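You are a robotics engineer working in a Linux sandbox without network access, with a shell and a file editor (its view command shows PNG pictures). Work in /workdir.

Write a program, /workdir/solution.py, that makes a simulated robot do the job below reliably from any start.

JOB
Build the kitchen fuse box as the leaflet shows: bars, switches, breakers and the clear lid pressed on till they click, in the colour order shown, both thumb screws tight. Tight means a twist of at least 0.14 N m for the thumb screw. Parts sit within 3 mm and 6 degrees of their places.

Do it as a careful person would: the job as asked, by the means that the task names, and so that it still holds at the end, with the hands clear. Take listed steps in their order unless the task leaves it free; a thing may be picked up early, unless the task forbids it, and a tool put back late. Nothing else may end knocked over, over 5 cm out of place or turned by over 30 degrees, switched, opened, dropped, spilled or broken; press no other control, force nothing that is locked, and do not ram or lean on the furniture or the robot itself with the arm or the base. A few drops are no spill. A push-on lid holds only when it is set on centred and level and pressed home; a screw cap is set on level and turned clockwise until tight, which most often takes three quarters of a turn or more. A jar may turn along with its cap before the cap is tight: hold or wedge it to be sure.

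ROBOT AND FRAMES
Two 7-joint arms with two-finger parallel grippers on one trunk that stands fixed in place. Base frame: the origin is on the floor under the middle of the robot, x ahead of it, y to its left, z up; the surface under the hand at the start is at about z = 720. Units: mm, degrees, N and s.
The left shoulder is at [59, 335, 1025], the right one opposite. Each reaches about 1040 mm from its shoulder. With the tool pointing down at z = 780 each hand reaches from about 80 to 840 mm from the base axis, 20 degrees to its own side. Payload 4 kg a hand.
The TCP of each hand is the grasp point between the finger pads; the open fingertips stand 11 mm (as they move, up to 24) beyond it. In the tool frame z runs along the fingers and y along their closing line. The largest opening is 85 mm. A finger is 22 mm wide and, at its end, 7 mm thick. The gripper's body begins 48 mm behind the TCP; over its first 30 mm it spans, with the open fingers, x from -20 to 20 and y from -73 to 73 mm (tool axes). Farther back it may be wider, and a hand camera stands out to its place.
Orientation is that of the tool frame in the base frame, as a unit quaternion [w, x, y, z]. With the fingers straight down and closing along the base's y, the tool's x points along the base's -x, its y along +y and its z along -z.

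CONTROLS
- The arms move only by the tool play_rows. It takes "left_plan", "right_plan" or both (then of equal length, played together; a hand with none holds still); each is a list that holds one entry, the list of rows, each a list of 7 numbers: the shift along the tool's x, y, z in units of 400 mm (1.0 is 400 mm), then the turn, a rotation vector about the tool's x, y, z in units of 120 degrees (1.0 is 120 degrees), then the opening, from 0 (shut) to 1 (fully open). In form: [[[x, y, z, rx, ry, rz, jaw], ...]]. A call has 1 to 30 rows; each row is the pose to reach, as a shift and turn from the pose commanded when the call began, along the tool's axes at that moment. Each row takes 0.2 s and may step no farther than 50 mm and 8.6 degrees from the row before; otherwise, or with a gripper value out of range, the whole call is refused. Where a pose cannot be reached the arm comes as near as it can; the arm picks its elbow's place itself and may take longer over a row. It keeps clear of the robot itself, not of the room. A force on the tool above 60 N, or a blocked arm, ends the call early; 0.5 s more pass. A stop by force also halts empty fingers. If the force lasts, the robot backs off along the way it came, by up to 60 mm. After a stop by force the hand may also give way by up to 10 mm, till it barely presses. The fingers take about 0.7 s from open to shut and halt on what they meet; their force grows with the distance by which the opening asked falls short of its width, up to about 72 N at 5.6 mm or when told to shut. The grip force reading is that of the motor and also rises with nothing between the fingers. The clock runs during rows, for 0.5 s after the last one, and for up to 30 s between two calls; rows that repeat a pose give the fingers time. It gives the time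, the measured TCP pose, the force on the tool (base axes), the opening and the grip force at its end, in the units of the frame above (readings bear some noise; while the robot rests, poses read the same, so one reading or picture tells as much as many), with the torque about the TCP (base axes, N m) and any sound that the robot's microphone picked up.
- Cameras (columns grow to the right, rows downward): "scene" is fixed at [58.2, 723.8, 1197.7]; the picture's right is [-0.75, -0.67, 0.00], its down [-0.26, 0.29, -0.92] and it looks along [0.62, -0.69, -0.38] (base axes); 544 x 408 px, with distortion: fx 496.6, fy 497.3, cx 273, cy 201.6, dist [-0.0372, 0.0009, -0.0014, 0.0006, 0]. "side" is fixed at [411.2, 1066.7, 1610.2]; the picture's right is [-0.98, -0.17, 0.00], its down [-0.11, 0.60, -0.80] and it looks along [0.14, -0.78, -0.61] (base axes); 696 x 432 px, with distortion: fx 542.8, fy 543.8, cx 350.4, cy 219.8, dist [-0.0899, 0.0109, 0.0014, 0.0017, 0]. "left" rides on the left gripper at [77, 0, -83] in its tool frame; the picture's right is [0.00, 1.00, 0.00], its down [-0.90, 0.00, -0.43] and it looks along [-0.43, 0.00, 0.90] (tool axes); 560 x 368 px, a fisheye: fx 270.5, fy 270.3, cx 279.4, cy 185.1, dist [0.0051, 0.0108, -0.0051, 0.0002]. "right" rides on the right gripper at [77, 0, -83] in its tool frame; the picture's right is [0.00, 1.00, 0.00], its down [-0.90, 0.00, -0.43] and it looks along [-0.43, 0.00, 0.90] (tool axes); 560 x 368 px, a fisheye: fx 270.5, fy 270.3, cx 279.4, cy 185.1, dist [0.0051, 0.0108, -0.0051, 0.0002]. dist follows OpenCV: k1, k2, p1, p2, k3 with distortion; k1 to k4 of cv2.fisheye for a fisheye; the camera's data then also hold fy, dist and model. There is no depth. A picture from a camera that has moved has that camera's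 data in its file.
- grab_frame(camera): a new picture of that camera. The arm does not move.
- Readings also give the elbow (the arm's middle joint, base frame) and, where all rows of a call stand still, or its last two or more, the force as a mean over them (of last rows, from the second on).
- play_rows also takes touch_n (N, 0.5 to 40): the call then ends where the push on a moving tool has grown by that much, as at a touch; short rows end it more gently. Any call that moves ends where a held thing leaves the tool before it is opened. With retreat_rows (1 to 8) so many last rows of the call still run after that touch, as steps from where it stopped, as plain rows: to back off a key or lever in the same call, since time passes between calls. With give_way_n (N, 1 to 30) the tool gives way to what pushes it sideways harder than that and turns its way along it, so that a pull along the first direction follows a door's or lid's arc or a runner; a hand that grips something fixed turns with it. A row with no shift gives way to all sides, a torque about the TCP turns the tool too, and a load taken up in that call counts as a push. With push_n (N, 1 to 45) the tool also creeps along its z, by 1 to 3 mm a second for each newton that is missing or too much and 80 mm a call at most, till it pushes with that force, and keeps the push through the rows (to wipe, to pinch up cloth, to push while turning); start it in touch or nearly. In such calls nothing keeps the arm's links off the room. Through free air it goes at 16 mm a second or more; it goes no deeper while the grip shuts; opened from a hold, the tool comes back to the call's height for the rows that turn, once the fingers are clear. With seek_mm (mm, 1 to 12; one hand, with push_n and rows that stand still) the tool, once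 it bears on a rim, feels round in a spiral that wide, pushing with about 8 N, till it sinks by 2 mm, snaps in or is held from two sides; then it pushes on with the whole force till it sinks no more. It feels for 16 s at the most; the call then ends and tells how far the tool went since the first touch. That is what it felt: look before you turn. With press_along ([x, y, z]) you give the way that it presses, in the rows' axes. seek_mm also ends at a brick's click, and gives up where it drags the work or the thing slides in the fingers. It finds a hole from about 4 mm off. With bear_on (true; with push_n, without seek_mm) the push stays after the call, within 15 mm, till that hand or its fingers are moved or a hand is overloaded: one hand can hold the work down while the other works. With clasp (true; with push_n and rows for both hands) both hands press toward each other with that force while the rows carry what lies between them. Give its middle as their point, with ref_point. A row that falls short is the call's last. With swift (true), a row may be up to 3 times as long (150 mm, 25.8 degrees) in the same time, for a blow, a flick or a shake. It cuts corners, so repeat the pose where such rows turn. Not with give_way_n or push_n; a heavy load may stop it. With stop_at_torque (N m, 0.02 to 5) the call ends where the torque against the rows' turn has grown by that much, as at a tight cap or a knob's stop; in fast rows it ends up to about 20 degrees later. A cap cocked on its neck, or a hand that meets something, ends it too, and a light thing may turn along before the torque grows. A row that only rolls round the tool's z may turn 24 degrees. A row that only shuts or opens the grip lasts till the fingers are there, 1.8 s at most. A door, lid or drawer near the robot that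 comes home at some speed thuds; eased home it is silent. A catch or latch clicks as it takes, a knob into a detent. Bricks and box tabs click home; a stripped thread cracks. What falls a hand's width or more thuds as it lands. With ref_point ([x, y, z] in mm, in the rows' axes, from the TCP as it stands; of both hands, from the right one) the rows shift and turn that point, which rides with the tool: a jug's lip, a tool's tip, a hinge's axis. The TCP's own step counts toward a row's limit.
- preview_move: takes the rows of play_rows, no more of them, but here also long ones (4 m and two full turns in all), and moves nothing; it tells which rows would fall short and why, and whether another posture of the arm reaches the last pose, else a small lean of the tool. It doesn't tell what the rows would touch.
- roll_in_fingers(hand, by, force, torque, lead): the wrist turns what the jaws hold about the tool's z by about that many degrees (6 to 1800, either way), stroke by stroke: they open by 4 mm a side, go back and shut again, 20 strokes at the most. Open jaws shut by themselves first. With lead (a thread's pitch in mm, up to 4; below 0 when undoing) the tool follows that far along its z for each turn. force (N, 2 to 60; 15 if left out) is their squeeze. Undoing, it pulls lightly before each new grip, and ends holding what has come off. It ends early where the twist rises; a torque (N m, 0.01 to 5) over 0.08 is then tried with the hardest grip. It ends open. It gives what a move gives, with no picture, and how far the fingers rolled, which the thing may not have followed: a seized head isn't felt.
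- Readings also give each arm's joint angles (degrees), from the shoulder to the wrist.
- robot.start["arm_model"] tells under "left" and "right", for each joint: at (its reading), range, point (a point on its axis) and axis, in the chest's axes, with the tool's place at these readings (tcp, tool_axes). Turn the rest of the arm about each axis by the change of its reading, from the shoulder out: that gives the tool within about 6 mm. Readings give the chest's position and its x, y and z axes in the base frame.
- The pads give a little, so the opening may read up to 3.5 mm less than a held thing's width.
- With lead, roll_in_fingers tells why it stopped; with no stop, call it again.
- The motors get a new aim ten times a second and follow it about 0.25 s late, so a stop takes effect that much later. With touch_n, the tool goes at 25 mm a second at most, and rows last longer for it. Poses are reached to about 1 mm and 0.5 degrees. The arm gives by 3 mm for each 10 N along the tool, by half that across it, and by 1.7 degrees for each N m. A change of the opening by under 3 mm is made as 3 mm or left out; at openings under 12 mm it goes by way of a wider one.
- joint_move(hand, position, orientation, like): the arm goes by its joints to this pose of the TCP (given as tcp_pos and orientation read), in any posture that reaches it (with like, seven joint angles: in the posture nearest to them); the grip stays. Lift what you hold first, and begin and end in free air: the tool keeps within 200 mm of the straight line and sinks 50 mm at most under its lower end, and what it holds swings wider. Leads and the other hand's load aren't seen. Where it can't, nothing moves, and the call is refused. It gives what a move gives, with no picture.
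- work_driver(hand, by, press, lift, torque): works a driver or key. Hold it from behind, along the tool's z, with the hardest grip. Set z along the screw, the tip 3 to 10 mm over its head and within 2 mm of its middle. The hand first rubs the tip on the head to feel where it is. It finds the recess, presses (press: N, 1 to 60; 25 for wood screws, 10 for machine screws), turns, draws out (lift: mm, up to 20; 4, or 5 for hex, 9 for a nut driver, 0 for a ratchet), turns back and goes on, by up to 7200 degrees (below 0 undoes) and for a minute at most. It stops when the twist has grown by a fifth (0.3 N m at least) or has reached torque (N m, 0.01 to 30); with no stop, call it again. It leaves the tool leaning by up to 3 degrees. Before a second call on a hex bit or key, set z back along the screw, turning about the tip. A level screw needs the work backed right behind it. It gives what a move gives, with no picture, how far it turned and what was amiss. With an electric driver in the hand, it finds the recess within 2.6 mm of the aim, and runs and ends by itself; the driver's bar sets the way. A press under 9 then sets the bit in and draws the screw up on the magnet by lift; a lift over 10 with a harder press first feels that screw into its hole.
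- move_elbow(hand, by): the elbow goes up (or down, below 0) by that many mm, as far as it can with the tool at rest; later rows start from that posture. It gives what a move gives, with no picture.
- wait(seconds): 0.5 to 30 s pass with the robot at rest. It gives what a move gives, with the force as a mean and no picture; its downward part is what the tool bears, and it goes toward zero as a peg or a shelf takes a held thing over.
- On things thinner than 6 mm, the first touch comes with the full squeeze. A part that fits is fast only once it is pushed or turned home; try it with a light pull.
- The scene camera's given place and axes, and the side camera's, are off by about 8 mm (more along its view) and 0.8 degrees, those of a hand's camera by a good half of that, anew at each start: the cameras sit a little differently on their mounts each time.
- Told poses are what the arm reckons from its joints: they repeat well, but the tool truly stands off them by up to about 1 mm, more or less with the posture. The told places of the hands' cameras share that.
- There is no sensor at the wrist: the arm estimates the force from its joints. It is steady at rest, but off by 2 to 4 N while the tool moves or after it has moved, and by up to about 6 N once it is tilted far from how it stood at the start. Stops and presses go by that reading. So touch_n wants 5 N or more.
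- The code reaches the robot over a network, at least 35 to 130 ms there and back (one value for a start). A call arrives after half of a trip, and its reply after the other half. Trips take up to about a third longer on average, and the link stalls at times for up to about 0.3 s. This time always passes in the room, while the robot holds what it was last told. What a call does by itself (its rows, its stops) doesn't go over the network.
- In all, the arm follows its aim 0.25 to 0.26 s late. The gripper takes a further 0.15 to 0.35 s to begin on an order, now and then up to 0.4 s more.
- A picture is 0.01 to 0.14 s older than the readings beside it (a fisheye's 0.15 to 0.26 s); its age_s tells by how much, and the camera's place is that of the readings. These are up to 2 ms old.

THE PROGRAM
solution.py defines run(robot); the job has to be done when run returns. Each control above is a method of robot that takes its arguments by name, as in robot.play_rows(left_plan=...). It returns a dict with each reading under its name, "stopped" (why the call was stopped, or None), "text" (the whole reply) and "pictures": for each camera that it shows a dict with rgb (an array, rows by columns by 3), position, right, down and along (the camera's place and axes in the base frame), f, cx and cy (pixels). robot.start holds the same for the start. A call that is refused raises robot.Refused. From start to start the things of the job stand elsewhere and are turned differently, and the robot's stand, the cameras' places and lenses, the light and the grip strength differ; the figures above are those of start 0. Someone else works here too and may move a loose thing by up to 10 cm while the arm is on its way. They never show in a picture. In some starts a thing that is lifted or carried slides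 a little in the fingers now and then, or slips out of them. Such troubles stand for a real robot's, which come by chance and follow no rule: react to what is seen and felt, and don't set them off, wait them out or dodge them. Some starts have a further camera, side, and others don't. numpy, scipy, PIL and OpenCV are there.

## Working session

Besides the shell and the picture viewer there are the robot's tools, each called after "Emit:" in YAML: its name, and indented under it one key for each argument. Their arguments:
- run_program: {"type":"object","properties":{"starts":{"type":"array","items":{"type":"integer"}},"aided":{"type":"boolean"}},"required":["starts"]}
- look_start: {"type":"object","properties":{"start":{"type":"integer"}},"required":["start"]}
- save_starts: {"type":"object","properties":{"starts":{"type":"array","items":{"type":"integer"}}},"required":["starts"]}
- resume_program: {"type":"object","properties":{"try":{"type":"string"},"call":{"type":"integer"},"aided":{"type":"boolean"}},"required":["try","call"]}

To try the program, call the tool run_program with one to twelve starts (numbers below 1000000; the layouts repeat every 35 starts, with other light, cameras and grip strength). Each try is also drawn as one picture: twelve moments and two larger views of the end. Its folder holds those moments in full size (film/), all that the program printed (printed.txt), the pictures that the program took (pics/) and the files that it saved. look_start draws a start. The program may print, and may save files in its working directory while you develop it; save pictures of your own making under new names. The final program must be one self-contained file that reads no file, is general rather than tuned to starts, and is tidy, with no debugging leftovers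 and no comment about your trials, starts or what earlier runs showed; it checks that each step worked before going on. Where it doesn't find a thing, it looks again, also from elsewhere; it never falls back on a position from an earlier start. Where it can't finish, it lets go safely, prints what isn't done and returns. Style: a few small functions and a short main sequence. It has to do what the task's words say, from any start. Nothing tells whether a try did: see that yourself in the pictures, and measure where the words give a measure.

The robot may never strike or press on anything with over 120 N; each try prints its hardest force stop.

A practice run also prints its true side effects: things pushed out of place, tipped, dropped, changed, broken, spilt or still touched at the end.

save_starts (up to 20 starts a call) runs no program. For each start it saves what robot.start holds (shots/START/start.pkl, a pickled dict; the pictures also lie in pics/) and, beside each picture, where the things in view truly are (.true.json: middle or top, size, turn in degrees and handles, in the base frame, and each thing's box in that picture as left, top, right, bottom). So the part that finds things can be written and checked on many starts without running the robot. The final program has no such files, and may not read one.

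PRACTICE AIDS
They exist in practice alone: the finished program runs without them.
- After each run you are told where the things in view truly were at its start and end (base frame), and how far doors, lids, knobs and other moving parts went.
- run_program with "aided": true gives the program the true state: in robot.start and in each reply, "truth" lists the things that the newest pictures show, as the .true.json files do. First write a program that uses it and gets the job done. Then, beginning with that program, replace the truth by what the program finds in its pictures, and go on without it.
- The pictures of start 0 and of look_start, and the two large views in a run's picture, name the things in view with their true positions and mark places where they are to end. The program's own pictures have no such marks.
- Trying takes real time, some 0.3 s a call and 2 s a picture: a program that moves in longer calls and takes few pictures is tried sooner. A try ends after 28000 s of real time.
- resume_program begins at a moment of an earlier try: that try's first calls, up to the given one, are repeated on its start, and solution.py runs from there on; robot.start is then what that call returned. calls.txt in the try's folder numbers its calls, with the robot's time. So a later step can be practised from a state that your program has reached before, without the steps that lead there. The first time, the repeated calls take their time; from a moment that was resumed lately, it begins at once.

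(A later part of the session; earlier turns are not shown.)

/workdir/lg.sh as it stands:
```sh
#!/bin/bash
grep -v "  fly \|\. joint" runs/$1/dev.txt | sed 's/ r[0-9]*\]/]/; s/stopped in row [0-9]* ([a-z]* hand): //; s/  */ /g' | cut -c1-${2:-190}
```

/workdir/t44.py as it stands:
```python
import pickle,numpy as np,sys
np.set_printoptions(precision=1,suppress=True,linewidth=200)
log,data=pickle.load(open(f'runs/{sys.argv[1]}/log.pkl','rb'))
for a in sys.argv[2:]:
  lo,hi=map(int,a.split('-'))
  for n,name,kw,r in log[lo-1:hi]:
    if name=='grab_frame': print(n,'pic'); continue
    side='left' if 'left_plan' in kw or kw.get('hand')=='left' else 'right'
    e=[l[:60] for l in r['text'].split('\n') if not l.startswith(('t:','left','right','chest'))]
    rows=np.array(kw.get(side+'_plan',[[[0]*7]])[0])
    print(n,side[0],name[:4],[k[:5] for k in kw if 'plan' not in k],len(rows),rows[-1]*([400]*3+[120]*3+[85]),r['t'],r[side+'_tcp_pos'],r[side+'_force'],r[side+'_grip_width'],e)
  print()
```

View /workdir/v/a.png

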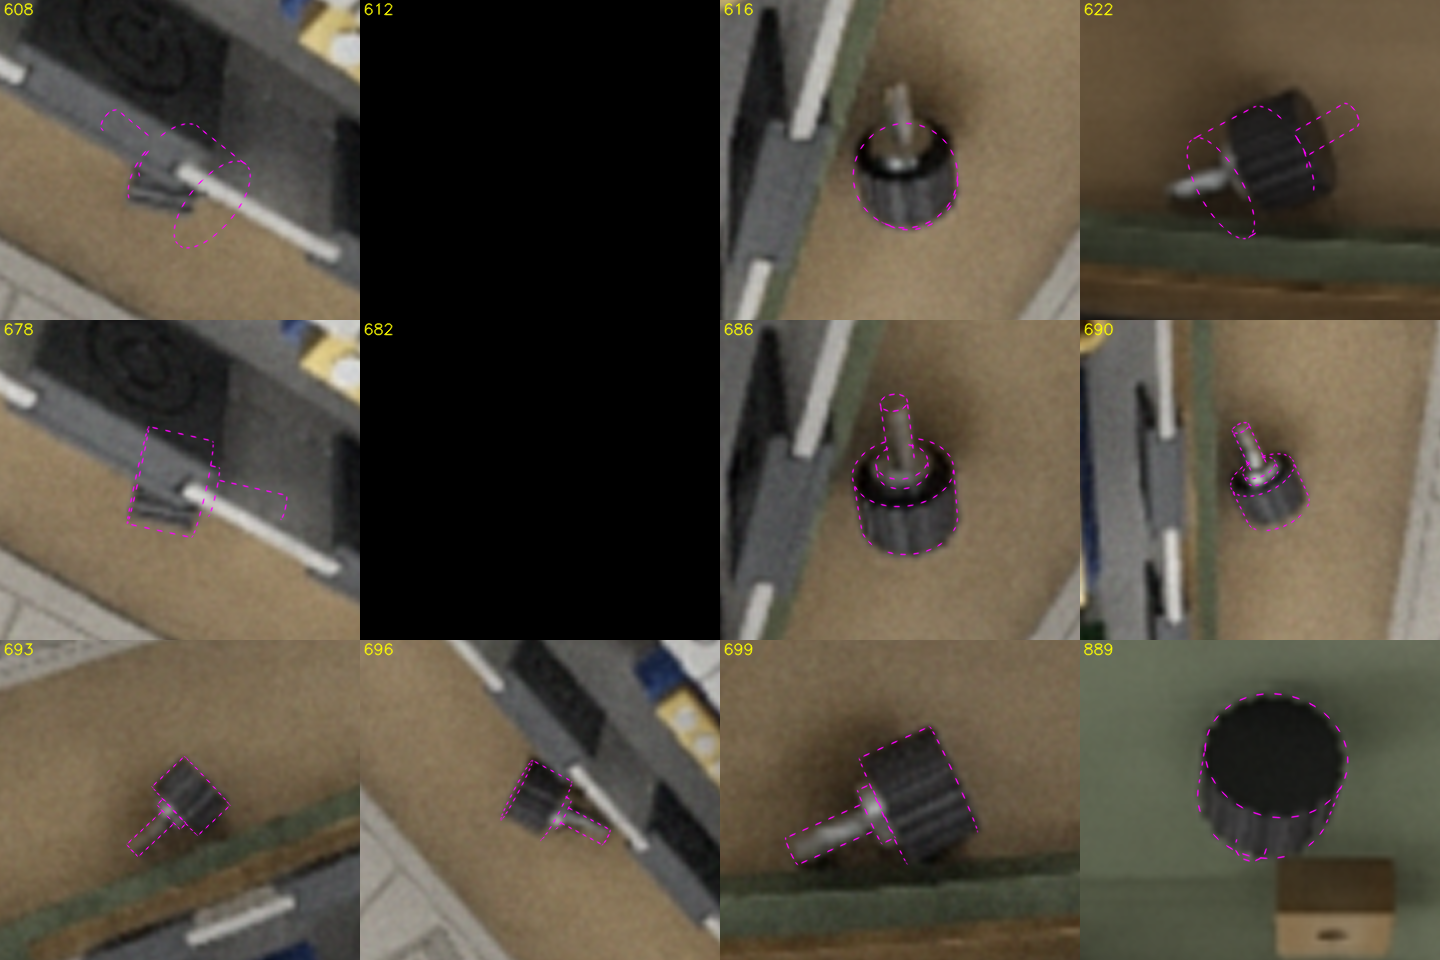

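```bash
cd /workdir; python3 t44.py 021_start39 889-894 700-711; python3 t44.py 021_start37 805-810 826-838; ./lg.sh 021_start39 | grep "^\[70[0-9] "; ./lg.sh 021_start37 | grep "^\[83[0-9] "
```

```text
889 pic
890 r play [] 3 [ 4.2  2.7 -4.3  7.3  0.   7.1 26.8] 1742.9 [560.1, -212.1, 811.5] [0.5, -1.1, 1.5] 26.5 []
891 r play ['touch'] 10 [34.3 -0.  33.9 -0.1 -0.   0.1 26.8] 1745.5 [561.0, -212.8, 763.7] [1.3, 0.8, 0.9] 26.5 []
892 r play [] 1 [ 0. -0. -0. -0.  0. -0.  0.] 1746.8 [560.3, -212.7, 763.2] [1.2, 0.5, 1.6] 0.0 []
893 r play [] 1 [-0.   0.   0.  -0.   0.  -0.  26.8] 1748.0 [560.3, -212.7, 763.3] [1.1, 0.6, 1.7] 26.9 []
894 r play [] 3 [-21.3  -0.  -21.2  -0.    0.   -0.   26.8] 1749.2 [559.9, -212.4, 793.5] [1.4, 0.3, 1.2] 26.9 []

700 l play [] 2 [ 0.9 -5.7 -0.1  0.2 -0.   0.1 25. ] 1388.3 [827.5, 47.5, 806.1] [-2.5, -0.3, -0.2] 24.8 []
701 l play ['touch'] 10 [-12.5  -0.1  42.3  -0.7   0.2   0.4  25. ] 1390.9 [828.7, 42.0, 762.7] [-0.6, 0.6, 0.2] 24.8 []
702 l play [] 1 [-0. -0.  0.  0. -0. -0.  0.] 1392.0 [828.5, 41.9, 762.8] [-2.8, 0.7, 2.2] 13.9 []
703 l play [] 3 [  9.1   0.  -28.6   0.   -0.   -0.    0. ] 1393.2 [828.3, 46.4, 791.8] [-0.5, 1.5, 1.8] 13.9 []
704 l play [] 3 [ 26.   12.3 -82.   -0.    0.    0.    0. ] 1394.6 [828.2, 46.4, 878.1] [-0.4, 1.0, 0.3] 13.9 []
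705 l play [] 9 [-243.2  238.9  -41.9   -8.7  -17.7   17.5    0. ] 1397.8 [577.9, -187.8, 879.7] [-0.8, 1.3, -1.3] 13.9 []
706 l play [] 4 [ -3.5 -16.   72.6  -0.2  -0.1  -0.4   0. ] 1399.9 [578.2, -190.6, 804.1] [-2.5, 1.6, -0.8] 13.9 []
707 pic
708 l play [] 2 [ 1.  -0.9 -0.2  0.3 -0.1 -0.   0. ] 1401.0 [579.6, -189.3, 804.3] [-1.5, 2.6, -0.6] 13.9 []
709 l play ['touch'] 7 [-1.7 -7.1 32.6 -0.   0.3  0.2  0. ] 1403.0 [579.4, -190.6, 772.3] [-3.0, 0.9, 2.1] 13.9 []
710 l play [] 1 [ 0.  -0.   0.   0.   0.  -0.  20.9] 1404.2 [579.0, -190.6, 770.9] [-2.3, 1.0, -1.1] 21.1 []
711 l play [] 3 [  1.9  -0.  -29.9   0.    0.   -0.   20.9] 1405.3 [581.1, -183.6, 800.1] [-2.1, -0.7, -0.1] 21.1 []

805 pic
806 r play [] 2 [ 1.1  5.7 -0.3 -0.3  0.  -0.7 40. ] 1526.0 [591.4, -168.7, 828.9] [1.0, -0.1, -0.5] 40.9 []
807 r play ['touch'] 14 [ 2.1  0.6 61.6  0.3  0.3  0.1 40. ] 1529.4 [590.8, -164.2, 767.9] [1.2, 0.1, 0.0] 40.3 []
808 r play [] 1 [ 0.  0.  0.  0. -0.  0.  0.] 1530.6 [591.0, -163.9, 769.0] [1.5, 0.8, 2.6] 16.4 []
809 r play [] 1 [ 0.  0.  0.  0.  0.  0. 40.] 1532.0 [591.0, -164.0, 768.0] [1.7, 0.9, -0.9] 39.7 []
810 r play [] 3 [ -0.7   0.  -30.    0.   -0.    0.   40. ] 1533.1 [591.3, -167.4, 797.6] [0.3, -0.4, -1.3] 39.7 []

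826 pic
827 r play [] 2 [ 1.2  1.3  0.1  0.   0.2 -1.6 40. ] 1582.5 [592.1, -168.3, 827.7] [1.2, 0.5, -1.1] 40.3 []
828 r play ['touch'] 14 [-6.6  0.2 64.2 -0.1 -0.3  0.  40. ] 1585.8 [592.1, -168.9, 762.4] [1.2, -0.5, 0.1] 40.3 []
829 r play [] 1 [ 0.  0.  0. -0.  0.  0.  0.] 1587.2 [592.3, -168.9, 763.3] [1.5, 0.3, 0.4] 31.9 []
830 r play [] 3 [  2.8   0.  -29.9   0.   -0.   -0.    0. ] 1588.4 [591.9, -168.9, 793.5] [1.2, 0.0, -1.1] 31.9 []
831 r play [] 2 [  5.    0.  -53.4   0.   -0.   -0.    0. ] 1589.6 [591.7, -168.5, 846.4] [0.6, -0.3, 0.1] 31.9 []
832 r play [] 14 [-135.7  213.7  -13.6    7.1    0.3  -75.5    0. ] 1592.9 [604.3, -421.4, 848.0] [0.5, -1.2, -0.9] 31.9 []
833 r play [] 4 [-5.8  0.4 52.3  0.2 -0.  -0.1  0. ] 1594.3 [605.7, -422.3, 795.6] [1.5, 0.9, 0.5] 31.9 []
834 pic
835 r play [] 2 [ 0.1 -0.4  0.   0.2  0.4  0.   0. ] 1595.7 [605.7, -422.2, 795.5] [1.8, -0.3, -0.7] 31.9 []
836 r play ['touch'] 7 [-3.2 -0.2 31.6 -0.4  0.  -0.1  0. ] 1597.6 [605.2, -422.4, 763.7] [0.6, -0.1, 0.8] 31.9 []
837 r play [] 1 [ 0.   0.  -0.  -0.   0.   0.  38.9] 1598.8 [605.2, -422.4, 763.8] [0.6, -0.2, 1.0] 39.1 []
838 r play [] 3 [  3.1   0.  -29.8   0.   -0.    0.   38.9] 1600.0 [604.9, -422.6, 793.8] [1.3, 0.3, -1.9] 39.1 []

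[707 t1400] load [-1.1 -0.4 -1.1 0. -0.1 0.1] 0.43 w13.9 g[-0.1 -0.2 1. ] TRUE main switch [143.3 111.6 0.9] yaw-90.0 tilt0
[709 t1403] lower short 1.4
[834 t1594] load [ 0.6 -0.1 1.1 0. -0.2 -0.2] 0.38 w31.9 g[-0.1 -0. 1. ] TRUE cable grommet [-56.5 120. -36.7] yaw-179.0 tilt90
[838 t1600] HOP thumb screw [ 599.9 -408. 741.9] up[ 1. 0. -0.] yaw90 right w20 lean 30>60 cost 4.8 to [ 642.5 -143.9 795.8] up [0. 0. 1.]
```

```bash
cd /workdir; ls; wc -l src/*; cat mk.sh; cat tail.py
```

```text
005_start0_ba.pkl
011_start0_ba.pkl
ba.py
crop.py
dev.py
dimfit.py
e1.py
e10.py
e2.py
e3.py
e4.py
e9.py
ed.py
exp_common.py
exp_t.py
geo.py
lg.sh
lg2.sh
lib0.py
meas.py
mk.sh
mock.py
mont.py
o2.py
o3.py
o4.py
o5.py
ortho.py
p1.py
p2.py
p3.py
p4.py
pics
rl.py
runs
shots
solution.py
src
src_ctx7
src_ctx8
src_t40
start0
summ.py
t1.py
t10.py
t11.py
t12.py
t13.py
t14.py
t15.py
t16.py
t17.py
t18.py
t19.py
t2.py
t20.py
t21.py
t22.py
t23.py
t24.py
t25.py
t26.py
t27.py
t28.py
t29.py
t3.py
t30.py
t31.py
t32.py
t33.py
t34.py
t35.py
t36.py
t37.py
t38.py
t39.py
t4.py
t40.py
t41.py
t42.py
t43.py
t44.py
t45.py
t46.py
t5.py
t6.py
t7.py
t8.py
t9.py
tail.py
v
  181 src/a_geom.py
   96 src/b_parts.py
  172 src/c_view.py
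   59 src/d_kin.py
   89 src/e_arm.py
  329 src/f_bench.py
  188 src/h_plan.py
   85 src/i_kit.py
  205 src/j_world.py
  200 src/k_skills.py
   75 src/l_main.py
 1679 total
#!/bin/bash
# mk.sh 'OPT.update(...)' -> solution.py with dev tail ; mk.sh final -> plain
cd /workdir
if [ "$1" = final ]; then cat src/*.py > solution.py; else (cat src/*.py; sed "s|^#OPTS|$1|" tail.py) > solution.py; fi
python3 -c "import ast;ast.parse(open('/workdir/solution.py').read())" && wc -l solution.py


# ================= development tail (never part of the final program)
import pickle, time, os, traceback
np.set_printoptions(precision=1, suppress=True, linewidth=220)
OPT = {}
#OPTS
class Logged:
    def __init__(s, robot):
        s.robot=robot; s.start=robot.start; s.Refused=robot.Refused; s.log=[]; s.n=0; s.t=0; s.pics=0; s.truth={}
    def __getattr__(s, name):
        f=getattr(s.robot,name)
        def call(**kw):
            s.n+=1; r=f(**kw); s.t=r.get('t',s.t); s.last=r
            for t in r.get('truth',()) if name=='grab_frame' else (): pass
            s.log.append((s.n,name,kw,{k:v for k,v in r.items() if k!='pictures'}))
            e=' | '.join(l for l in r['text'].split('\n') if l.strip() and not l.startswith(('t:','left_','right_','chest','left joints allow','right joints allow','taken','stops so far')))
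            if name!='grab_frame':
                side='left' if 'left_plan' in kw or kw.get('hand')=='left' else 'right'
                if e or name=='joint_move' or 'push_n' in kw or 'stop_at_torque' in kw:
                    say('   .',name[:5],' '.join(f'{k[:5]}{v}' for k,v in kw.items() if k in('push_n','touch_n','swift'))+(f" w{r[side+'_grip_width']} g{r[side+'_grasp_force']} j7 {r[side+'_joint angles'][6]}" if 'stop_at_torque' in kw else ''),np.array(r[side+'_tcp_pos']),'F',np.array(r[side+'_force']),'M',r[side+'_ft_torque'],e.split('; the commanded')[0].replace('the force on the tool changed by as much as was asked','touch')[:170])
            else: s.pics+=1
            return r
        return call
LOG=[]; DATA=[]; R=None; T0=time.time()
def say(*a):
    line=f'[{R.n} t{R.t:.0f} r{time.time()-T0:.0f}] '+' '.join(map(str,a)); LOG.append(line)
    with open('dev.txt','a') as f: f.write(line+'\n')
def vdat(v): return dict(n=getattr(v,'n',None),error=v.mount.error.copy(),white=v.mount.white.copy(),opening=v.opening,told=v.told)
def wrap(owner,name,before=None,after=None):
    f=owner[name] if isinstance(owner,dict) else getattr(owner,name)
    def g(*a,**k):
        c=before(*a,**k) if before else None; r=f(*a,**k)
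        if after: after(c,r,*a,**k)
        return r
    if isinstance(owner,dict): owner[name]=g
    else: setattr(owner,name,g)
G=globals(); lean=lambda T:round(float(np.degrees(np.arccos(np.clip(-T[2,2],-1,1)))))
def pz(p): return 'None' if p.pose is None else f'{p.middle} up{p.pose[2,:3]} yaw{np.degrees(np.arctan2(p.pose[1,1],p.pose[0,1])):.0f}'
def true_of(p):
    ts=[t for t in R.last.get('truth',()) if 'centre' in t]
    if not ts or p.pose is None: return ''
    t=min(ts,key=lambda t:norm(np.array(t['centre'])-p.middle)); return f"TRUE {t['name']} {np.array(t['centre'])-p.middle} yaw{t.get('yaw')} tilt{t.get('tilt')}"
def snap(b): return dict(parts=[(p.pose,p.sure,p.clicked,p.fitted,p.tumbled,p.handled,p.last) for p in b.parts],box=b.base.pose,scenery=[(t.name,[(x.mid,x.half) for x in t.shape.blocks],t.pose) for t in b.scenery],arms=[dict(error=a.mount.error,white=a.mount.white,bias=a.bias,held=a.held,grip=a.grip,jaw=a.jaw,load=b.parts.index(a.load) if a.load else None) for a in b.arms])
def restore(b,s):
    for p,(pose,p.sure,p.clicked,p.fitted,p.tumbled,p.handled,p.last) in zip(b.parts,s['parts']):
        if pose is not None: p.place(pose)
    b.mat.place(s['box']); b.base.place(s['box'])
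    b.scenery=[Thing(n,LEAFLET if n=='leaflet' else Shape([Block('',*zip(m-h,m+h)) for m,h in bl],0),pose) for n,bl,pose in s['scenery']]
    for a,d in zip(b.arms,s['arms']):
        a.mount.error,a.mount.white,a.held,a.grip,a.jaw=d['error'],d['white'],d['held'],d['grip'],d['jaw']; a.load=None if d['load'] is None else b.parts[d['load']]
LASTFIT=[]
wrap(G,'fit',after=lambda c,r,*a,**k:LASTFIT.append(r[1]))
def _look(c,r,a): r.n=R.n; DATA.append(('look',R.n,a.side,vdat(r),R.last.get('truth')))
wrap(Arm,'look',after=_look)
def _adv(b,p): DATA.append(('state',R.n,b.parts.index(p),snap(b))); pickle.dump((R.log,DATA),open('log.pkl','wb'))
wrap(G,'advance',before=_adv,after=lambda c,r,b,p:p.fitted and say('FITTED',p.name))
wrap(G,'next_hop',after=lambda c,r,b,p:say('HOP',r[0].name,pz(r[0]),r[1].arm.side,f'w{r[1].width:.0f} lean {lean(r[1].start@r[1].grasp)}>{lean(r[1].target@r[1].grasp)} cost {r[1].cost:.1f} to',middle_of(r[0].shape,r[1].target)[:3,3],'up',r[1].target[2,:3]))
wrap(G,'calibrate',after=lambda c,r,v,b:say('calibrated',untwist(r[0]),round(r[1],2),[(untwist(m.error),m.white) for m in {x.mount for x in v}]))
wrap(G,'find_box',after=lambda c,r,v:say('box',untwist(r[0]),round(r[1],2)))
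wrap(Bench,'take_stock',after=lambda c,r,b,v:say('stock',r,[(t.name,t.middle) for t in b.scenery],''.join(f"\n      {p.name} {pz(p)} {getattr(p,'mark',0):.2f}" for p in b.loose())))
wrap(Bench,'search',before=lambda b,p:(say('search',p.name,pz(p)),DATA.append(('search',R.n,b.parts.index(p),snap(b)))),after=lambda c,r,b,p:say('  found',pz(p),f"{getattr(p,'mark',0):.2f}",true_of(p)))
def _s0(b,p,v,g,s=ON_THE_BENCH,l=0): DATA.append(('sight',v.n,b.parts.index(p),snap(b),g,s)); return middle_of(p.shape,g[0])
wrap(Bench,'sight',before=_s0,after=lambda c,r,b,p,v,g,*s:say('  sight',p.name,apart(middle_of(p.shape,p.pose),c),np.round(r,2).tolist(),true_of(p)))
def _b0(b,v,*h): LASTFIT.clear(); DATA.append(('box',v.n,snap(b))); return b.base.pose
wrap(Bench,'box_in',before=_b0,after=lambda c,r,b,v,*h:say('  box',np.round(apart(r,c),2).tolist(),np.round(LASTFIT,2).tolist()))
def _l0(a): LASTFIT.clear(); return a.held
def _l1(c,r,a):
    DATA.append(('load',r.n,a.load.name,c,a.held,a.grip)); p=Thing('',a.load.shape,r.tool@a.held); m=shift(a.load.shape.centre)
    say('  load',apart(a.held@m,c@m),f'{LASTFIT[0]:.2f} w{a.width} g{r.tool[2,:3]*-1}',true_of(p))
wrap(G,'look_at_load',before=_l0,after=_l1)
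wrap(G,'lower',after=lambda c,r,a,*x,**k:r>1 and say('  lower short',round(r,1)))
wrap(G,'feel_in',after=lambda c,r,a,tool,rel:(say('  in at',apart(a.pose,tool),'release',round(rel,1)),setattr(a,'aimed',tool)))
wrap(G,'press_home',after=lambda c,r,a:say('  pressed',apart(a.pose,a.aimed),a.load.clicked))
wrap(G,'tell_way_up',after=lambda c,r,b,p:(say('  way up',pz(p),true_of(p)),DATA.append(('wayup',R.n,p.pose))))
wrap(G,'turn_knob',after=lambda c,r,a,*x:say(f'  knob {r[2]:.2f}',r[1],r[0]))
wrap(G,'check',after=lambda c,r,b,a,p:say('  check',np.round(p.offset(b.base.pose@p.seat),1)))
wrap(G,'fly',after=lambda c,r,a,*x:OPT.get('fly') and say('  fly',a.side,a.pose[:3,3],a.joints.round()))
_print=print
def print(*a): _print(*a); say(*a)
_run=run
def run(robot):
    global R
    R=Logged(robot)
    if 'resume' in OPT:
        log,data=pickle.load(open(f"/workdir/runs/{OPT['resume'][0]}/log.pkl",'rb')); first=pickle.load(open(f"/workdir/runs/{OPT['resume'][0]}/start.pkl",'rb'))
        now=dict(first); now.update({k:v for k,v in robot.wait(seconds=.5).items() if k!='pictures'}); now['pictures']={k:robot.grab_frame(camera=k)['pictures'][k] for k in('left','right')}; R.start=now
        state=[d for d in data if d[0]=='state' and d[1]==OPT['resume'][1]][-1][3]; Bench.survey=lambda b:restore(b,state)
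    pickle.dump({k:v for k,v in R.start.items() if k!='pictures'},open('start.pkl','wb'))
    fp=G['fit_part']
    def fit_part(robot,b,p):
        if b.parts.index(p) not in OPT.get('only',range(19)): return True
        if 'patience' not in OPT: return fp(robot,b,p)
        left=OPT['patience']*4+8
        while left>0 and not p.fitted: left-=1 if attempt(robot,advance,b,p) else 4
        if not p.fitted: say('GIVING UP',p.name)
        return p.fitted or OPT.get('go_on')
    G['fit_part']=fit_part
    try: _run(R)
    except Exception: print(traceback.format_exc())
    finally: pickle.dump((R.log,DATA),open('log.pkl','wb')); _print('calls',R.n,'pics',R.pics,'t',R.t,'real',round(time.time()-T0),'cpu',round(time.process_time()))
```

```bash
cd /workdir; cat src/k_skills.py
```

```text
# ---------------------------------------------------------------- handling parts

HOVER = 33
TAPS = sorted(itertools.product(np.arange(-5, 6), (0, 0.8, -0.8, 1.6, -1.6)), key=lambda tap: np.hypot(tap[0], 2.7 * tap[1]))[:33]
SLIDES = np.array(sorted(itertools.product(range(-10, 11), [0], range(-10, 11), [0], np.linspace(-12, 12, 17), [0]), key=np.linalg.norm))
THREAD_PITCH, TIGHT_TWIST, STROKE, SQUEEZE = 0.8, 0.16, 8, 7


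def need_room(bench, arm, part, tool, width):
    nearby = np.array([shift(x, y, 2) @ tool for x, y in itertools.product((-2, 0, 2), repeat=2)])
    if np.isinf(Room([arm], bench.things(part), TIGHT).costs(nearby, round(width), 0)).all():
        raise Trouble(f'the hand has no room with the {part.name}')


def lower(arm, tool, height=0, **options):
    """Feels its way down to a height over a tool pose; returns how far short of that it met something."""
    column = arm.column(tool, arm.pose[2, 3] - tool[2, 3], height, along_pads=not arm.load)
    arm.move(column[0], still=1, **options)
    arm.move(*column[1:], step=5, touch_n=8)
    return arm.pose[2, 3] - column[-1, 2, 3]


def withdraw(arm):
    arm.move(*arm.column(arm.pose, 0, 30, along_pads=True)[1:], step=10)


def pick(bench, part, hop):
    """Grasps a part where the hand's camera shows it, and lifts it."""
    arm, grasp = hop.arm, inv(part.pose) @ hop.start @ hop.grasp
    bench.travel(arm, shift(0, 0, 45) @ part.pose @ grasp)
    bench.sight(part, arm.look(), [part.pose])
    tool = part.pose @ grasp
    need_room(bench, arm, part, tool, hop.width)
    if lower(arm, tool, jaw=hop.width + PLAY) > 3:
        withdraw(arm)
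        part.lose('is not free for the fingers')
    miss = (inv(tool) @ arm.pose)[:3, 3]
    arm.move(jaw=0, still=1)
    if not 0.65 * hop.width < arm.width < hop.width + 3:
        arm.move(jaw=hop.width + PLAY, still=1)
        withdraw(arm)
        part.lose('was not grasped as planned')
    arm.load, arm.held, arm.grip = part, shift(-miss * (1, 0, 1)) @ inv(hop.grasp), float(arm.width)
    part.handled, part.clicked = True, False
    withdraw(arm)


def let_go(arm):
    arm.unload()
    arm.move(jaw=arm.grip + PLAY, still=1)
    withdraw(arm)


def look_at_load(arm):
    """Takes a picture and corrects by it how the load sits in the fingers, where it may have slid."""
    view, shape = arm.look(), arm.load.shape
    pads = view.tool @ shift(0, 0, fingertip(arm.grip) - 10)
    poses = twisted(view.tool @ arm.held, pads, SLIDES)
    pose = poses[(edge_marks(view, shape, poses) - 0.03 * norm(SLIDES * (1, 1, 1, 1, 0.5, 1))).argmax()]
    arm.held = inv(view.tool) @ fit(shape, pose, [view], (), (0.6, 0.6, 0.6, 0.5, 0.8, 0.5), pads, (2, 1.2, 0.8), STEADY)[0]
    return view


def put_down(bench, arm, target):
    """Sets the load down on the bench."""
    bench.travel(arm, shift(0, 0, HOVER) @ target @ inv(arm.held))
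    look_at_load(arm)
    need_room(bench, arm, arm.load, target @ inv(arm.held), arm.grip)
    if lower(arm, target @ inv(arm.held)) > 8:
        raise Trouble(f'something is in the way of the {arm.load.name}')
    part = arm.load
    let_go(arm)
    part.place(laid_flat(part.shape, part.pose))


def set_aside(bench, arm):
    """Puts the load down somewhere else: on a steady side if the grasp allows, else as it is held."""
    part, room, now = arm.load, Room([arm], bench.things()), arm.pose @ arm.held
    for ups, on_table in itertools.product((part.steady_ups, [now[2, :3]]), (False, True)):
        rests = np.array([rest @ twin for rest in room.rests(part, ups, on_table) for twin in part.twins]).reshape(-1, 4, 4)
        costs = room.costs(rests @ inv(arm.held), round(arm.grip))[0] + 3 * (norm((rests - now)[:, :2, 3]) < 60)
        if np.isfinite(costs).any():
            put_down(bench, arm, rests[costs.argmin()])
            part.sure = False
            return
    raise Trouble(f'there is no place for the {part.name}')


def tell_way_up(bench, grommet):
    """Looks along a standing grommet: if its groove is on top, the mat shows through that short of the far corner."""
    over = shift(GROMMET.centre) @ turn(X, 180) @ shift(-GROMMET.centre)
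    grommet.place(grommet.pose if grommet.pose[2, 2] > 0 else grommet.pose @ over)
    tools = grommet.pose @ grommet.twins @ turn(Z, 90) @ shift(35, 0, 55) @ DOWN
    costs = Room(bench.arms, []).costs(tools, FULL_OPENING)
    arm, side = np.unravel_index(costs.argmin(), costs.shape)
    bench.travel(bench.arms[arm], tools[side])
    view = bench.arms[arm].look()
    bench.sight(grommet, view, [grommet.pose])
    core = GROMMET.blocks[-1]
    _, back, up = carry(inv(grommet.pose), view.pose[None, :3, 3])[0] - GROMMET.high * Z
    line = [(0, reach * back / up - np.sign(back) * core.half[1], GROMMET.high[2]) for reach in (5.5, 1.5, -2)]
    rubber, probe, mat = view.tones(carry(grommet.pose, np.array(line)))
    grommet.place(grommet.pose @ over if norm(probe - mat) < norm(probe - rubber) else grommet.pose)
    grommet.tumbled = False


def aim(bench, arm, seat):
    """The tool pose that brings the load on to its seat, by one picture of both."""
    view = look_at_load(arm)
    return bench.box_in(view, (arm.load.shape, view.tool @ arm.held)) @ seat @ inv(arm.held)


def feel_in(arm, tool, release):
    """Lowers the load on to its seat, tapping round the aim, mostly along the pads, until it is in its guides."""
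    height, across = arm.pose[2, 3] - tool[2, 3], unit(tool[:3, 1] * (1, 1, 0))
    for along, aside in TAPS:
        spot = shift(along * np.cross(across, Z) + aside * across) @ tool
        arm.move(shift(0, 0, height - arm.pose[2, 3] + tool[2, 3]) @ arm.pose, shift(0, 0, height) @ spot)
        arm.move(shift(0, 0, release - 1) @ spot, step=3, touch_n=6)
        height = arm.pose[2, 3] - tool[2, 3]
        if height < arm.load.entry:
            return height
        height = max(height + 2, arm.load.entry + 4)
    raise Trouble(f'the {arm.load.name} does not go in')


def press_home(arm):
    """Presses the load down, harder each time, until it clicks; the push leans back as the arm's own leans out."""
    way = unit(0.2 * unit((arm.kinematics.shoulder - arm.pose[:3, 3]) * (1, 1, 0)) - Z)
    for force in (25, 35, 45, 45):
        if not arm.load.clicked:
            arm.move(still=8, push_n=force, press_along=(way @ arm.pose[:3, :3]).tolist())
    if not arm.load.clicked:
        raise Trouble(f'the {arm.load.name} does not click')


def insert(bench, arm, target):
    """Puts the load in its place in the box and lets go."""
    part, seat = arm.load, inv(bench.base.pose) @ target
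    release, seat[2, 3] = seat[2, 3] - part.seat[2, 3], part.seat[2, 3]
    bench.travel(arm, shift(0, part.sidestep, HOVER) @ bench.base.pose @ seat @ inv(arm.held))
    tool = aim(bench, arm, seat)
    need_room(bench, arm, part, shift(0, 0, release) @ bench.base.pose @ seat @ inv(arm.held), arm.grip)
    lower(arm, shift(0, part.sidestep, 0) @ tool, HOVER)
    arm.move(still=2)
    left = feel_in(arm, aim(bench, arm, seat), release) - release
    if part.snaps:
        press_home(arm)
    elif left > 1.5:
        arm.move(shift(0, 0, -left) @ arm.pose, step=3, touch_n=12)
    let_go(arm)
    part.fit_in(bench.base.pose) if part.snaps else check(bench, arm, part)


def check(bench, arm, part):
    """Looks at a part that has just been put in."""
    part.sure = False
    bench.travel(arm, arm.pose)
    view = arm.look()
    box = bench.box_in(view)
    bench.sight(part, view, [box @ part.seat, part.pose], (1.5, 1.5, 2, 2, 2, 2), 0.5)
    sunk = max((box @ part.seat - part.pose)[2, 3], 0)
    part.place(shift(0, 0, sunk) @ bench.base.pose @ inv(box) @ part.pose)
    part.sure = True


def turn_knob(arm, stroke, axis, width):
    """One stroke and back; returns the force and the twist that the knob put up at its end, as they go when the fingers open."""
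    arm.move(arm.pose, *stroke[1:], jaw=width - SQUEEZE, still=1, swift=True)
    force, torque, gripped = arm.force, arm.torque, arm.width > width - 3
    arm.move(jaw=width + PLAY + 2, still=1)
    force, torque = force - arm.force, torque - arm.torque
    arm.move(*stroke[-2::-1], swift=True)
    return gripped, force, torque[2] + np.cross(stroke[-1, :3, 3] - axis, force)[2] / 1000


def tighten(bench, screw):
    """Turns a screw that stands in its hole down, stroke by stroke, until it has twice put up the twist of a tight one."""
    grip, count = screw.grips[0], len(screw.twins)
    costs = bench.room(screw).holds(screw, [grip], bench.base.pose @ screw.seat, 40)
    costs = np.max([np.roll(costs, k, 1) for k in range(STROKE)], 0) + grip.costs
    if not np.isfinite(costs).any():
        raise Trouble('there is no room to turn the screw')
    arm, twin, grasp = np.unravel_index(costs.argmin(), costs.shape)
    arm, angles = bench.arms[arm], (twin - np.arange(STROKE)) * 360 / count
    stroke = np.array([shift(0, 0, THREAD_PITCH * (angle - angles[-1]) / 360) @ screw.seat @ turn(Z, angle) @ grip.tools[grasp] for angle in angles])
    bench.travel(arm, shift(0, 0, 45) @ bench.base.pose @ stroke[0], *bench.base.pose @ stroke)
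    box, firm = bench.box_in(arm.look()), 0
    free = lower(arm, box @ stroke[0], jaw=grip.width + PLAY + 2) < 3
    for _ in range(45 if free else 0):
        gripped, force, twisting = turn_knob(arm, box @ stroke, (box @ screw.seat)[:3, 3], grip.width)
        box, firm = shift(0.15 * force * (1, 1, 0)) @ box, firm + (twisting > TIGHT_TWIST)
        if firm == 2 or not gripped:
            break
    withdraw(arm)
    if firm < 2:
        screw.lose('does not get tight')
    screw.fit_in(bench.base.pose)
```

```bash
cd /workdir; cat src/l_main.py; cat src/j_world.py
```

```text
# ---------------------------------------------------------------- the job

def next_hop(bench, part):
    """Which part to move next for this one's sake, and how: itself, or one that is or will be in the way."""
    box, room = bench.base.pose, bench.room(part)
    others = sorted((other for other in bench.loose() if other is not part and other.pose is not None), key=lambda other: norm(other.middle - part.middle))
    for other in others if part.shape is COVER else ():
        x, y, _ = carry(inv(box), other.middle[None])[0]
        if x > BASE.high[0] and abs(y) < BASE.high[1] + 40 and (hop := hop_aside(bench.room(other, margins=TIGHT), other, box[:3, 3])):
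            return other, hop
    seats = [shift(0, 0, height) @ box @ part.seat for height in part.releases]
    if hop := hop_towards(room, part, part.shape is GROMMET and part.tumbled and room.rests(part, [Z]) or seats):
        return part, hop
    near = [] if room.reaches(part) else [other for other in others if norm(other.middle - part.middle) < 170]
    for count, other in enumerate(near, 1):
        if bench.room(part, *near[:count]).reaches(part) and (hop := hop_aside(bench.room(other), other, part.middle)):
            return other, hop
    if hop := hop_aside(bench.room(part, margins=TIGHT), part, part.middle):
        return part, hop
    part.lose('cannot be grasped')


def advance(bench, part):
    """Takes the next step towards fitting a part."""
    for arm in bench.arms:
        if arm.load:
            return set_aside(bench, arm)
    if not part.sure:
        return bench.search(part)
    seat = bench.base.pose @ part.seat
    distance, angle = part.offset(seat)
    if angle < 6 and distance < 3 and not part.snaps and part.shape is not SCREW:
        return part.fit_in(bench.base.pose)
    if part.shape is SCREW and distance < part.entry and angle < 15:
        return tighten(bench, part)
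    if part.shape is GROMMET and part.tumbled and abs(part.pose[2, 2]) > 0.9:
        return tell_way_up(bench, part)
    mover, hop = next_hop(bench, part)
    if not mover.sure:
        return bench.search(mover)
    pick(bench, mover, hop)
    (insert if norm((hop.target - seat)[:2, 3]) < 1 else put_down)(bench, hop.arm, hop.target)


def attempt(robot, step, *arguments):
    """Takes a step and tells whether it went well; what went wrong is left to the next step to put right."""
    try:
        step(*arguments)
    except (Trouble, robot.Refused) as trouble:
        print(f'Trouble: {trouble}')
        return False
    return True


def fit_part(robot, bench, part):
    """Keeps at one part until it is in or has given too much trouble."""
    patience = 36
    while patience > 0 and not part.fitted:
        patience -= 1 if attempt(robot, advance, bench, part) else 3
    return part.fitted


def run(robot):
    bench = Bench(robot)
    if attempt(robot, bench.survey) or attempt(robot, bench.survey):
        for part in bench.parts:
            if not fit_part(robot, bench, part):
                break
    for arm in bench.arms:
        if arm.load:
            attempt(robot, set_aside, bench, arm)
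        attempt(robot, bench.park, arm)
    print('Not done: ' + ', '.join(part.name for part in bench.loose()) if bench.loose() else 'The fuse box is built.')


# ---------------------------------------------------------------- moving about and keeping track

OVERVIEW = [(560, 460, 1000), (740, 460, 1040), (740, 280, 1040), (560, 280, 1000), (560, 100, 1000), (740, 100, 1040)]
CALIBRATION = [(25, 0, 0), (25, 90, 0), (55, 20, 0), (25, -90, 0), (10, -150, 0)]
ALL_ROUND, FARTHER_OUT = [(0, -120, 18), (0, 0, 12), (0, 120, 18)], [(10, 110, 0), (25, 0, 0), (10, -110, 0)]
NEAR, ON_THE_LEVEL, ON_THE_BENCH = (5, 3, 2, 1.2, 0.8), np.array([1, 1, 0, 0, 0, 1]), (3, 3, 0.7, 0.3, 0.3, 3)


def slab(name, size, height, pose):
    return Thing(name, Shape([Block('', *size, (0, height))], 0), pose)


def passing_over(arm, heights, tools, gap):
    """The tool poses, raised to a level at which the hand and its load clear the heights, and drawn within reach."""
    widths = [round(arm.grip)] if arm.load else [0, FULL_OPENING - PLAY]
    points = np.vstack([points for width in widths for points in hand_points(width)])
    points = np.r_[points, carry(arm.held, arm.load.shape.edge)] if arm.load else points
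    for _ in range(4):
        tools = arm.kinematics.within_reach(tools)
        places = carry(tools, points)
        level = (tools[:, 2, 3] + (height_at(heights, places) + gap - places[..., 2]).max(1)).max()
        tools[:, 2, 3] = np.maximum(tools[:, 2, 3], level)
    return arm.kinematics.within_reach(tools)


def fly(arm, heights, goal, *later):
    """Brings a hand over everything to the goal, or as near above it as there is room; an empty hand opens there."""
    goal = passing_over(arm, heights, goal[None], 12)[0]
    posture = arm.posture(goal, *later)
    count = int(max(norm((goal - arm.pose)[:3, 3]) / 39, np.abs(posture - arm.joints).max() / 7.5)) + 2
    path = np.linspace(arm.pose, goal, count)
    path[1:-1, :3, :3] = arm.kinematics.orientation(np.linspace(arm.joints, posture, count))[1:-1]
    path = passing_over(arm, np.maximum(heights, MAT_TOP + 62), path, 22)
    if (rise := path[0, 2, 3] - arm.pose[2, 3]) > 3:
        arm.move(*arm.column(arm.pose, 0, rise)[1:])
    arrived = arm.move(*path[1:])
    if arm.stopped:
        raise Trouble(f'the {arm.side} arm was stopped on its way')
    if not arrived or np.abs(posture - arm.joints).max() > 25:
        arm.move(arm.column(arm.pose, 0, 30)[-1])
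        arm.swing(arm.column(path[-1], 0, 30)[-1], posture)
    arm.move(*arm.column(goal, arm.pose[2, 3] - goal[2, 3], 0)[1:], jaw=None if arm.load else FULL_OPENING, still=2)


def find_box(views):
    """The pose of the box's base, which stands on the mat."""
    scan = Scan(views, [slab('mat', (2000, 2000), MAT_THICKNESS, shift(700, 0, TABLE))], [], BENCH_LOW, BENCH_HIGH)
    guesses = scan.guesses(Thing('base', BASE), (Z,), 4, False)
    fits = [refine(BASE, pose, views, []) for guess in guesses for pose in (guess, reversed_pose(BASE, guess))]
    return max(fits, key=lambda found: found[1], default=(None, 0))


def upright_at(pose, height):
    """The pose's place and heading, level at this height."""
    return shift(*pose[:2, 3], height) @ turn(Z, np.degrees(np.arctan2(pose[1, 0], pose[0, 0])))


def calibrate(views, box):
    """Corrects the cameras' places and colours by pictures of the box; returns its pose and the share of its edges met."""
    for reaches in ((16, 16, 12, 12, 10, 10), (10, 10, 7, 7, 5, 5), (7, 5, 5, 3, 3, 2), (4, 3, 2, 1.2, 0.8), (2, 1.2, 0.8, 0.8)):
        box, support = fit(BASE, box, views, slack=(5, 5, 3, 0.1, 0.1, 1), reaches=reaches, remount=1)
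    points, samples = carry(box, BASE.face), collections.defaultdict(list)
    for view in views:
        facing = (BASE.face_colour == 'white') & ((unit(view.pose[:3, 3] - points) @ box[:3, :3] * BASE.face_out).sum(1) > 0.5)
        samples[view.mount] += list(sample(view.rgb, view.project(points[unhidden(view, points, facing, [(BASE, box)])])))
    for mount, colours in samples.items():
        mount.white = np.median(colours, 0)
    return upright_at(box, MAT_TOP), support


class Bench:
    """The two arms, and what is known of the things round them."""

    def __init__(self, robot):
        self.arms, self.parts = [Arm(robot, side) for side in ('left', 'right')], kit()
        self.mat, self.base = Thing('mat', MAT), Thing('base', BASE)
        self.scenery = [slab('unseen', (900, 2000), 130, shift(900, 0, TABLE))]

    def things(self, *but):
        but = [*but, *(arm.load for arm in self.arms)]
        return [thing for thing in (self.mat, self.base, *self.scenery, *self.parts) if thing.pose is not None and thing not in but]

    def loose(self):
        return [part for part in self.parts if not part.fitted]

    def fitted(self):
        return [part for part in self.parts if part.fitted]

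    def room(self, *but, margins=MARGINS):
        return Room(self.arms, self.things(*but), margins)

    def park(self, *arms):
        for arm in arms:
            if norm((arm.pose - arm.parking)[:3, 3]) > 100:
                fly(arm, height_map(self.things(), 25), arm.parking)

    def travel(self, arm, goal, *later):
        self.park(*(other for other in self.arms if other is not arm))
        fly(arm, height_map(self.things(), 25), goal, *later)

    def overview(self, offset):
        """Pictures of the whole bench from straight above."""
        for (arm, side), place in itertools.product(zip(self.arms, BOTH), OVERVIEW):
            self.travel(arm, shift(np.add(place, offset) * (1, side, 1)) @ DOWN @ turn(Z, 90) @ inv(CAMERA))
            yield arm.look()

    def peer(self, arm, point, distance, angles):
        """Pictures of a spot, with the hand at each of these leans towards the robot, headings and tilts."""
        heading = np.degrees(np.arctan2(*(point - arm.kinematics.shoulder)[1::-1]))
        for lean, yaw, tilt in angles:
            camera = turn(Z, heading) @ turn(Y, -lean) @ turn(Z, yaw) @ turn(Y, tilt) @ DOWN @ CAMERA
            self.travel(arm, shift(point - camera[:3, 3] - distance * camera[:3, 2]) @ camera @ inv(CAMERA))
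            yield arm.look()

    def survey(self):
        """Finds the box, learns the cameras' errors from it, and finds all that lies round it."""
        views = []
        for offset in ((0, 0, 0), (-40, -80, 0), (30, 60, 30)):
            views += self.overview(offset)
            if self.base.pose is None:
                self.meet_box(views)
            if self.base.pose is not None and self.take_stock(views):
                return
        if self.base.pose is None:
            raise Trouble('the box is not to be found')

    def meet_box(self, views):
        box, mark = find_box(views)
        if mark < 0.2:
            return
        close = [view for arm in self.arms[::-1] for view in self.peer(arm, box[:3, 3] + 13 * Z, 270, CALIBRATION)]
        box, support = calibrate(close, upright_at(box, MAT_TOP))
        if support > 0.4:
            self.mat.place(box), self.base.place(box)
            heaps = find_heaps(Scan(views, [self.mat], [], BENCH_LOW, BENCH_HIGH))
            self.scenery = [Thing('leaflet', LEAFLET, find_leaflet(views, box, solids([self.base]))[0]), Thing('clutter', SURROUNDINGS, box), *heaps]

    def locate(self, parts, views, middle, reach, least):
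        """Looks in pictures for parts within reach of a spot: round the box, then in and on it."""
        box, built = self.base.pose, [self.base, *self.fitted()]
        low, high = np.maximum(middle - reach, BENCH_LOW), np.minimum(middle + reach, BENCH_HIGH - (100, 0))
        find(parts, views, [self.mat], [*self.things(self.mat), slab('roof', (170, 250), 40, box)], low, high, least)
        low, high = np.maximum(low, box[:2, 3] - BASE.high[:2]), np.minimum(high, box[:2, 3] + BASE.high[:2])
        if (high - low > 20).all():
            find([part for part in parts if part.handled], views, [self.mat, *built], self.things(self.mat, *built), low, high, max(least, 0.42))

    def take_stock(self, views):
        """Finds the loose parts anew, the plain blank last; tells whether none is missing."""
        loose = self.loose()
        for part in loose:
            part.pose = None
        for parts in ([part for part in loose if part.name != 'blank module'], loose):
            self.locate(parts, views, self.base.pose[:2, 3], 520, 0)
        for part in loose:
            part.sure = part.pose is not None and part.pose[2, 2] > 0.9
            part.tumbled |= not part.sure
        return all(part.pose is not None for part in loose)

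    def search(self, part):
        """Looks for a part from all round where it was last known, then farther out, then over the whole bench."""
        if part.pose is not None:
            last, spot, part.pose = part.pose, part.middle, None
            spot[2] = min(spot[2], height_at(height_map(self.things()), spot) + 15)
            arm, views = min(self.arms, key=lambda arm: norm(arm.kinematics.shoulder - spot)), []
            for distance, angles, reach, least in ((185, ALL_ROUND, 90, 0.5), (320, FARTHER_OUT, 230, 0)):
                views += self.peer(arm, spot, distance, angles)
                self.locate([part], views, spot[:2], reach, least)
                if part.pose is not None:
                    way, angle = part.offset(last)
                    part.sure, part.tumbled = way < 90 or part.pose[2, 2] > 0.9, part.tumbled or way > 10 or angle > 20
                    return
        part.tumbled = True
        self.take_stock(list(self.overview(np.random.default_rng().uniform(-40, 40, 3))))
        if part.pose is None:
            part.lose('is not to be found')

    def sight(self, part, view, guesses, slack=ON_THE_BENCH, least=0.25):
        """Corrects a part's pose by one picture, which has to show it near one of the guesses."""
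        others = neighbours(part.shape, part.pose, solids(self.things(part, self.mat)))
        guesses = [*guesses, settle(part.shape, guesses[0], [view], others, (4, 2), ON_THE_LEVEL)]
        fits = [fit(part.shape, guess, [view], others, slack, shift(part.middle), NEAR, STEADY) for guess in guesses]
        marks = [abs(support * colour_mark(colour_tests(part.shape, pose, [view], others), pose)) ** 0.5 for pose, support in fits]
        if max(marks) < least:
            part.lose('is not where it was')
        part.place(fits[np.argmax(marks)][0])
        if min(part.offset(guess)[0] for guess in guesses[:-1]) > 8:
            part.lose('has moved')
        return marks

    def box_in(self, view, *hiding):
        """The box's pose as one picture shows it; where the mat has slid, what is on it is taken to have gone along."""
        shape, box = assembly(tuple(self.fitted())), self.base.pose
        others = [(other, pose) for other, pose in [*solids(self.things(self.mat, self.base, *self.fitted())), *hiding] if other is not LID]
        fits = [fit(shape, box, [view], neighbours(shape, box, others), slack, None, reaches, STEADY)
                for slack, reaches in (((1.5, 1.5, 1, 0.15, 0.15, 0.2), NEAR), ((8, 8, 1, 0.15, 0.15, 2), (16, 11, 8, *NEAR)))]
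        pose, support = fits[fits[1][1] > fits[0][1] + 0.1]
        if support < 0.2:
            raise Trouble('the box is not to be seen')
        slide = upright_at(pose, MAT_TOP) @ inv(box)
        if norm(carry(slide @ box, BASE.corners) - carry(box, BASE.corners)).max() > 3.5:
            for thing in self.things(*self.scenery):
                thing.place(slide @ thing.pose)
        return pose
```

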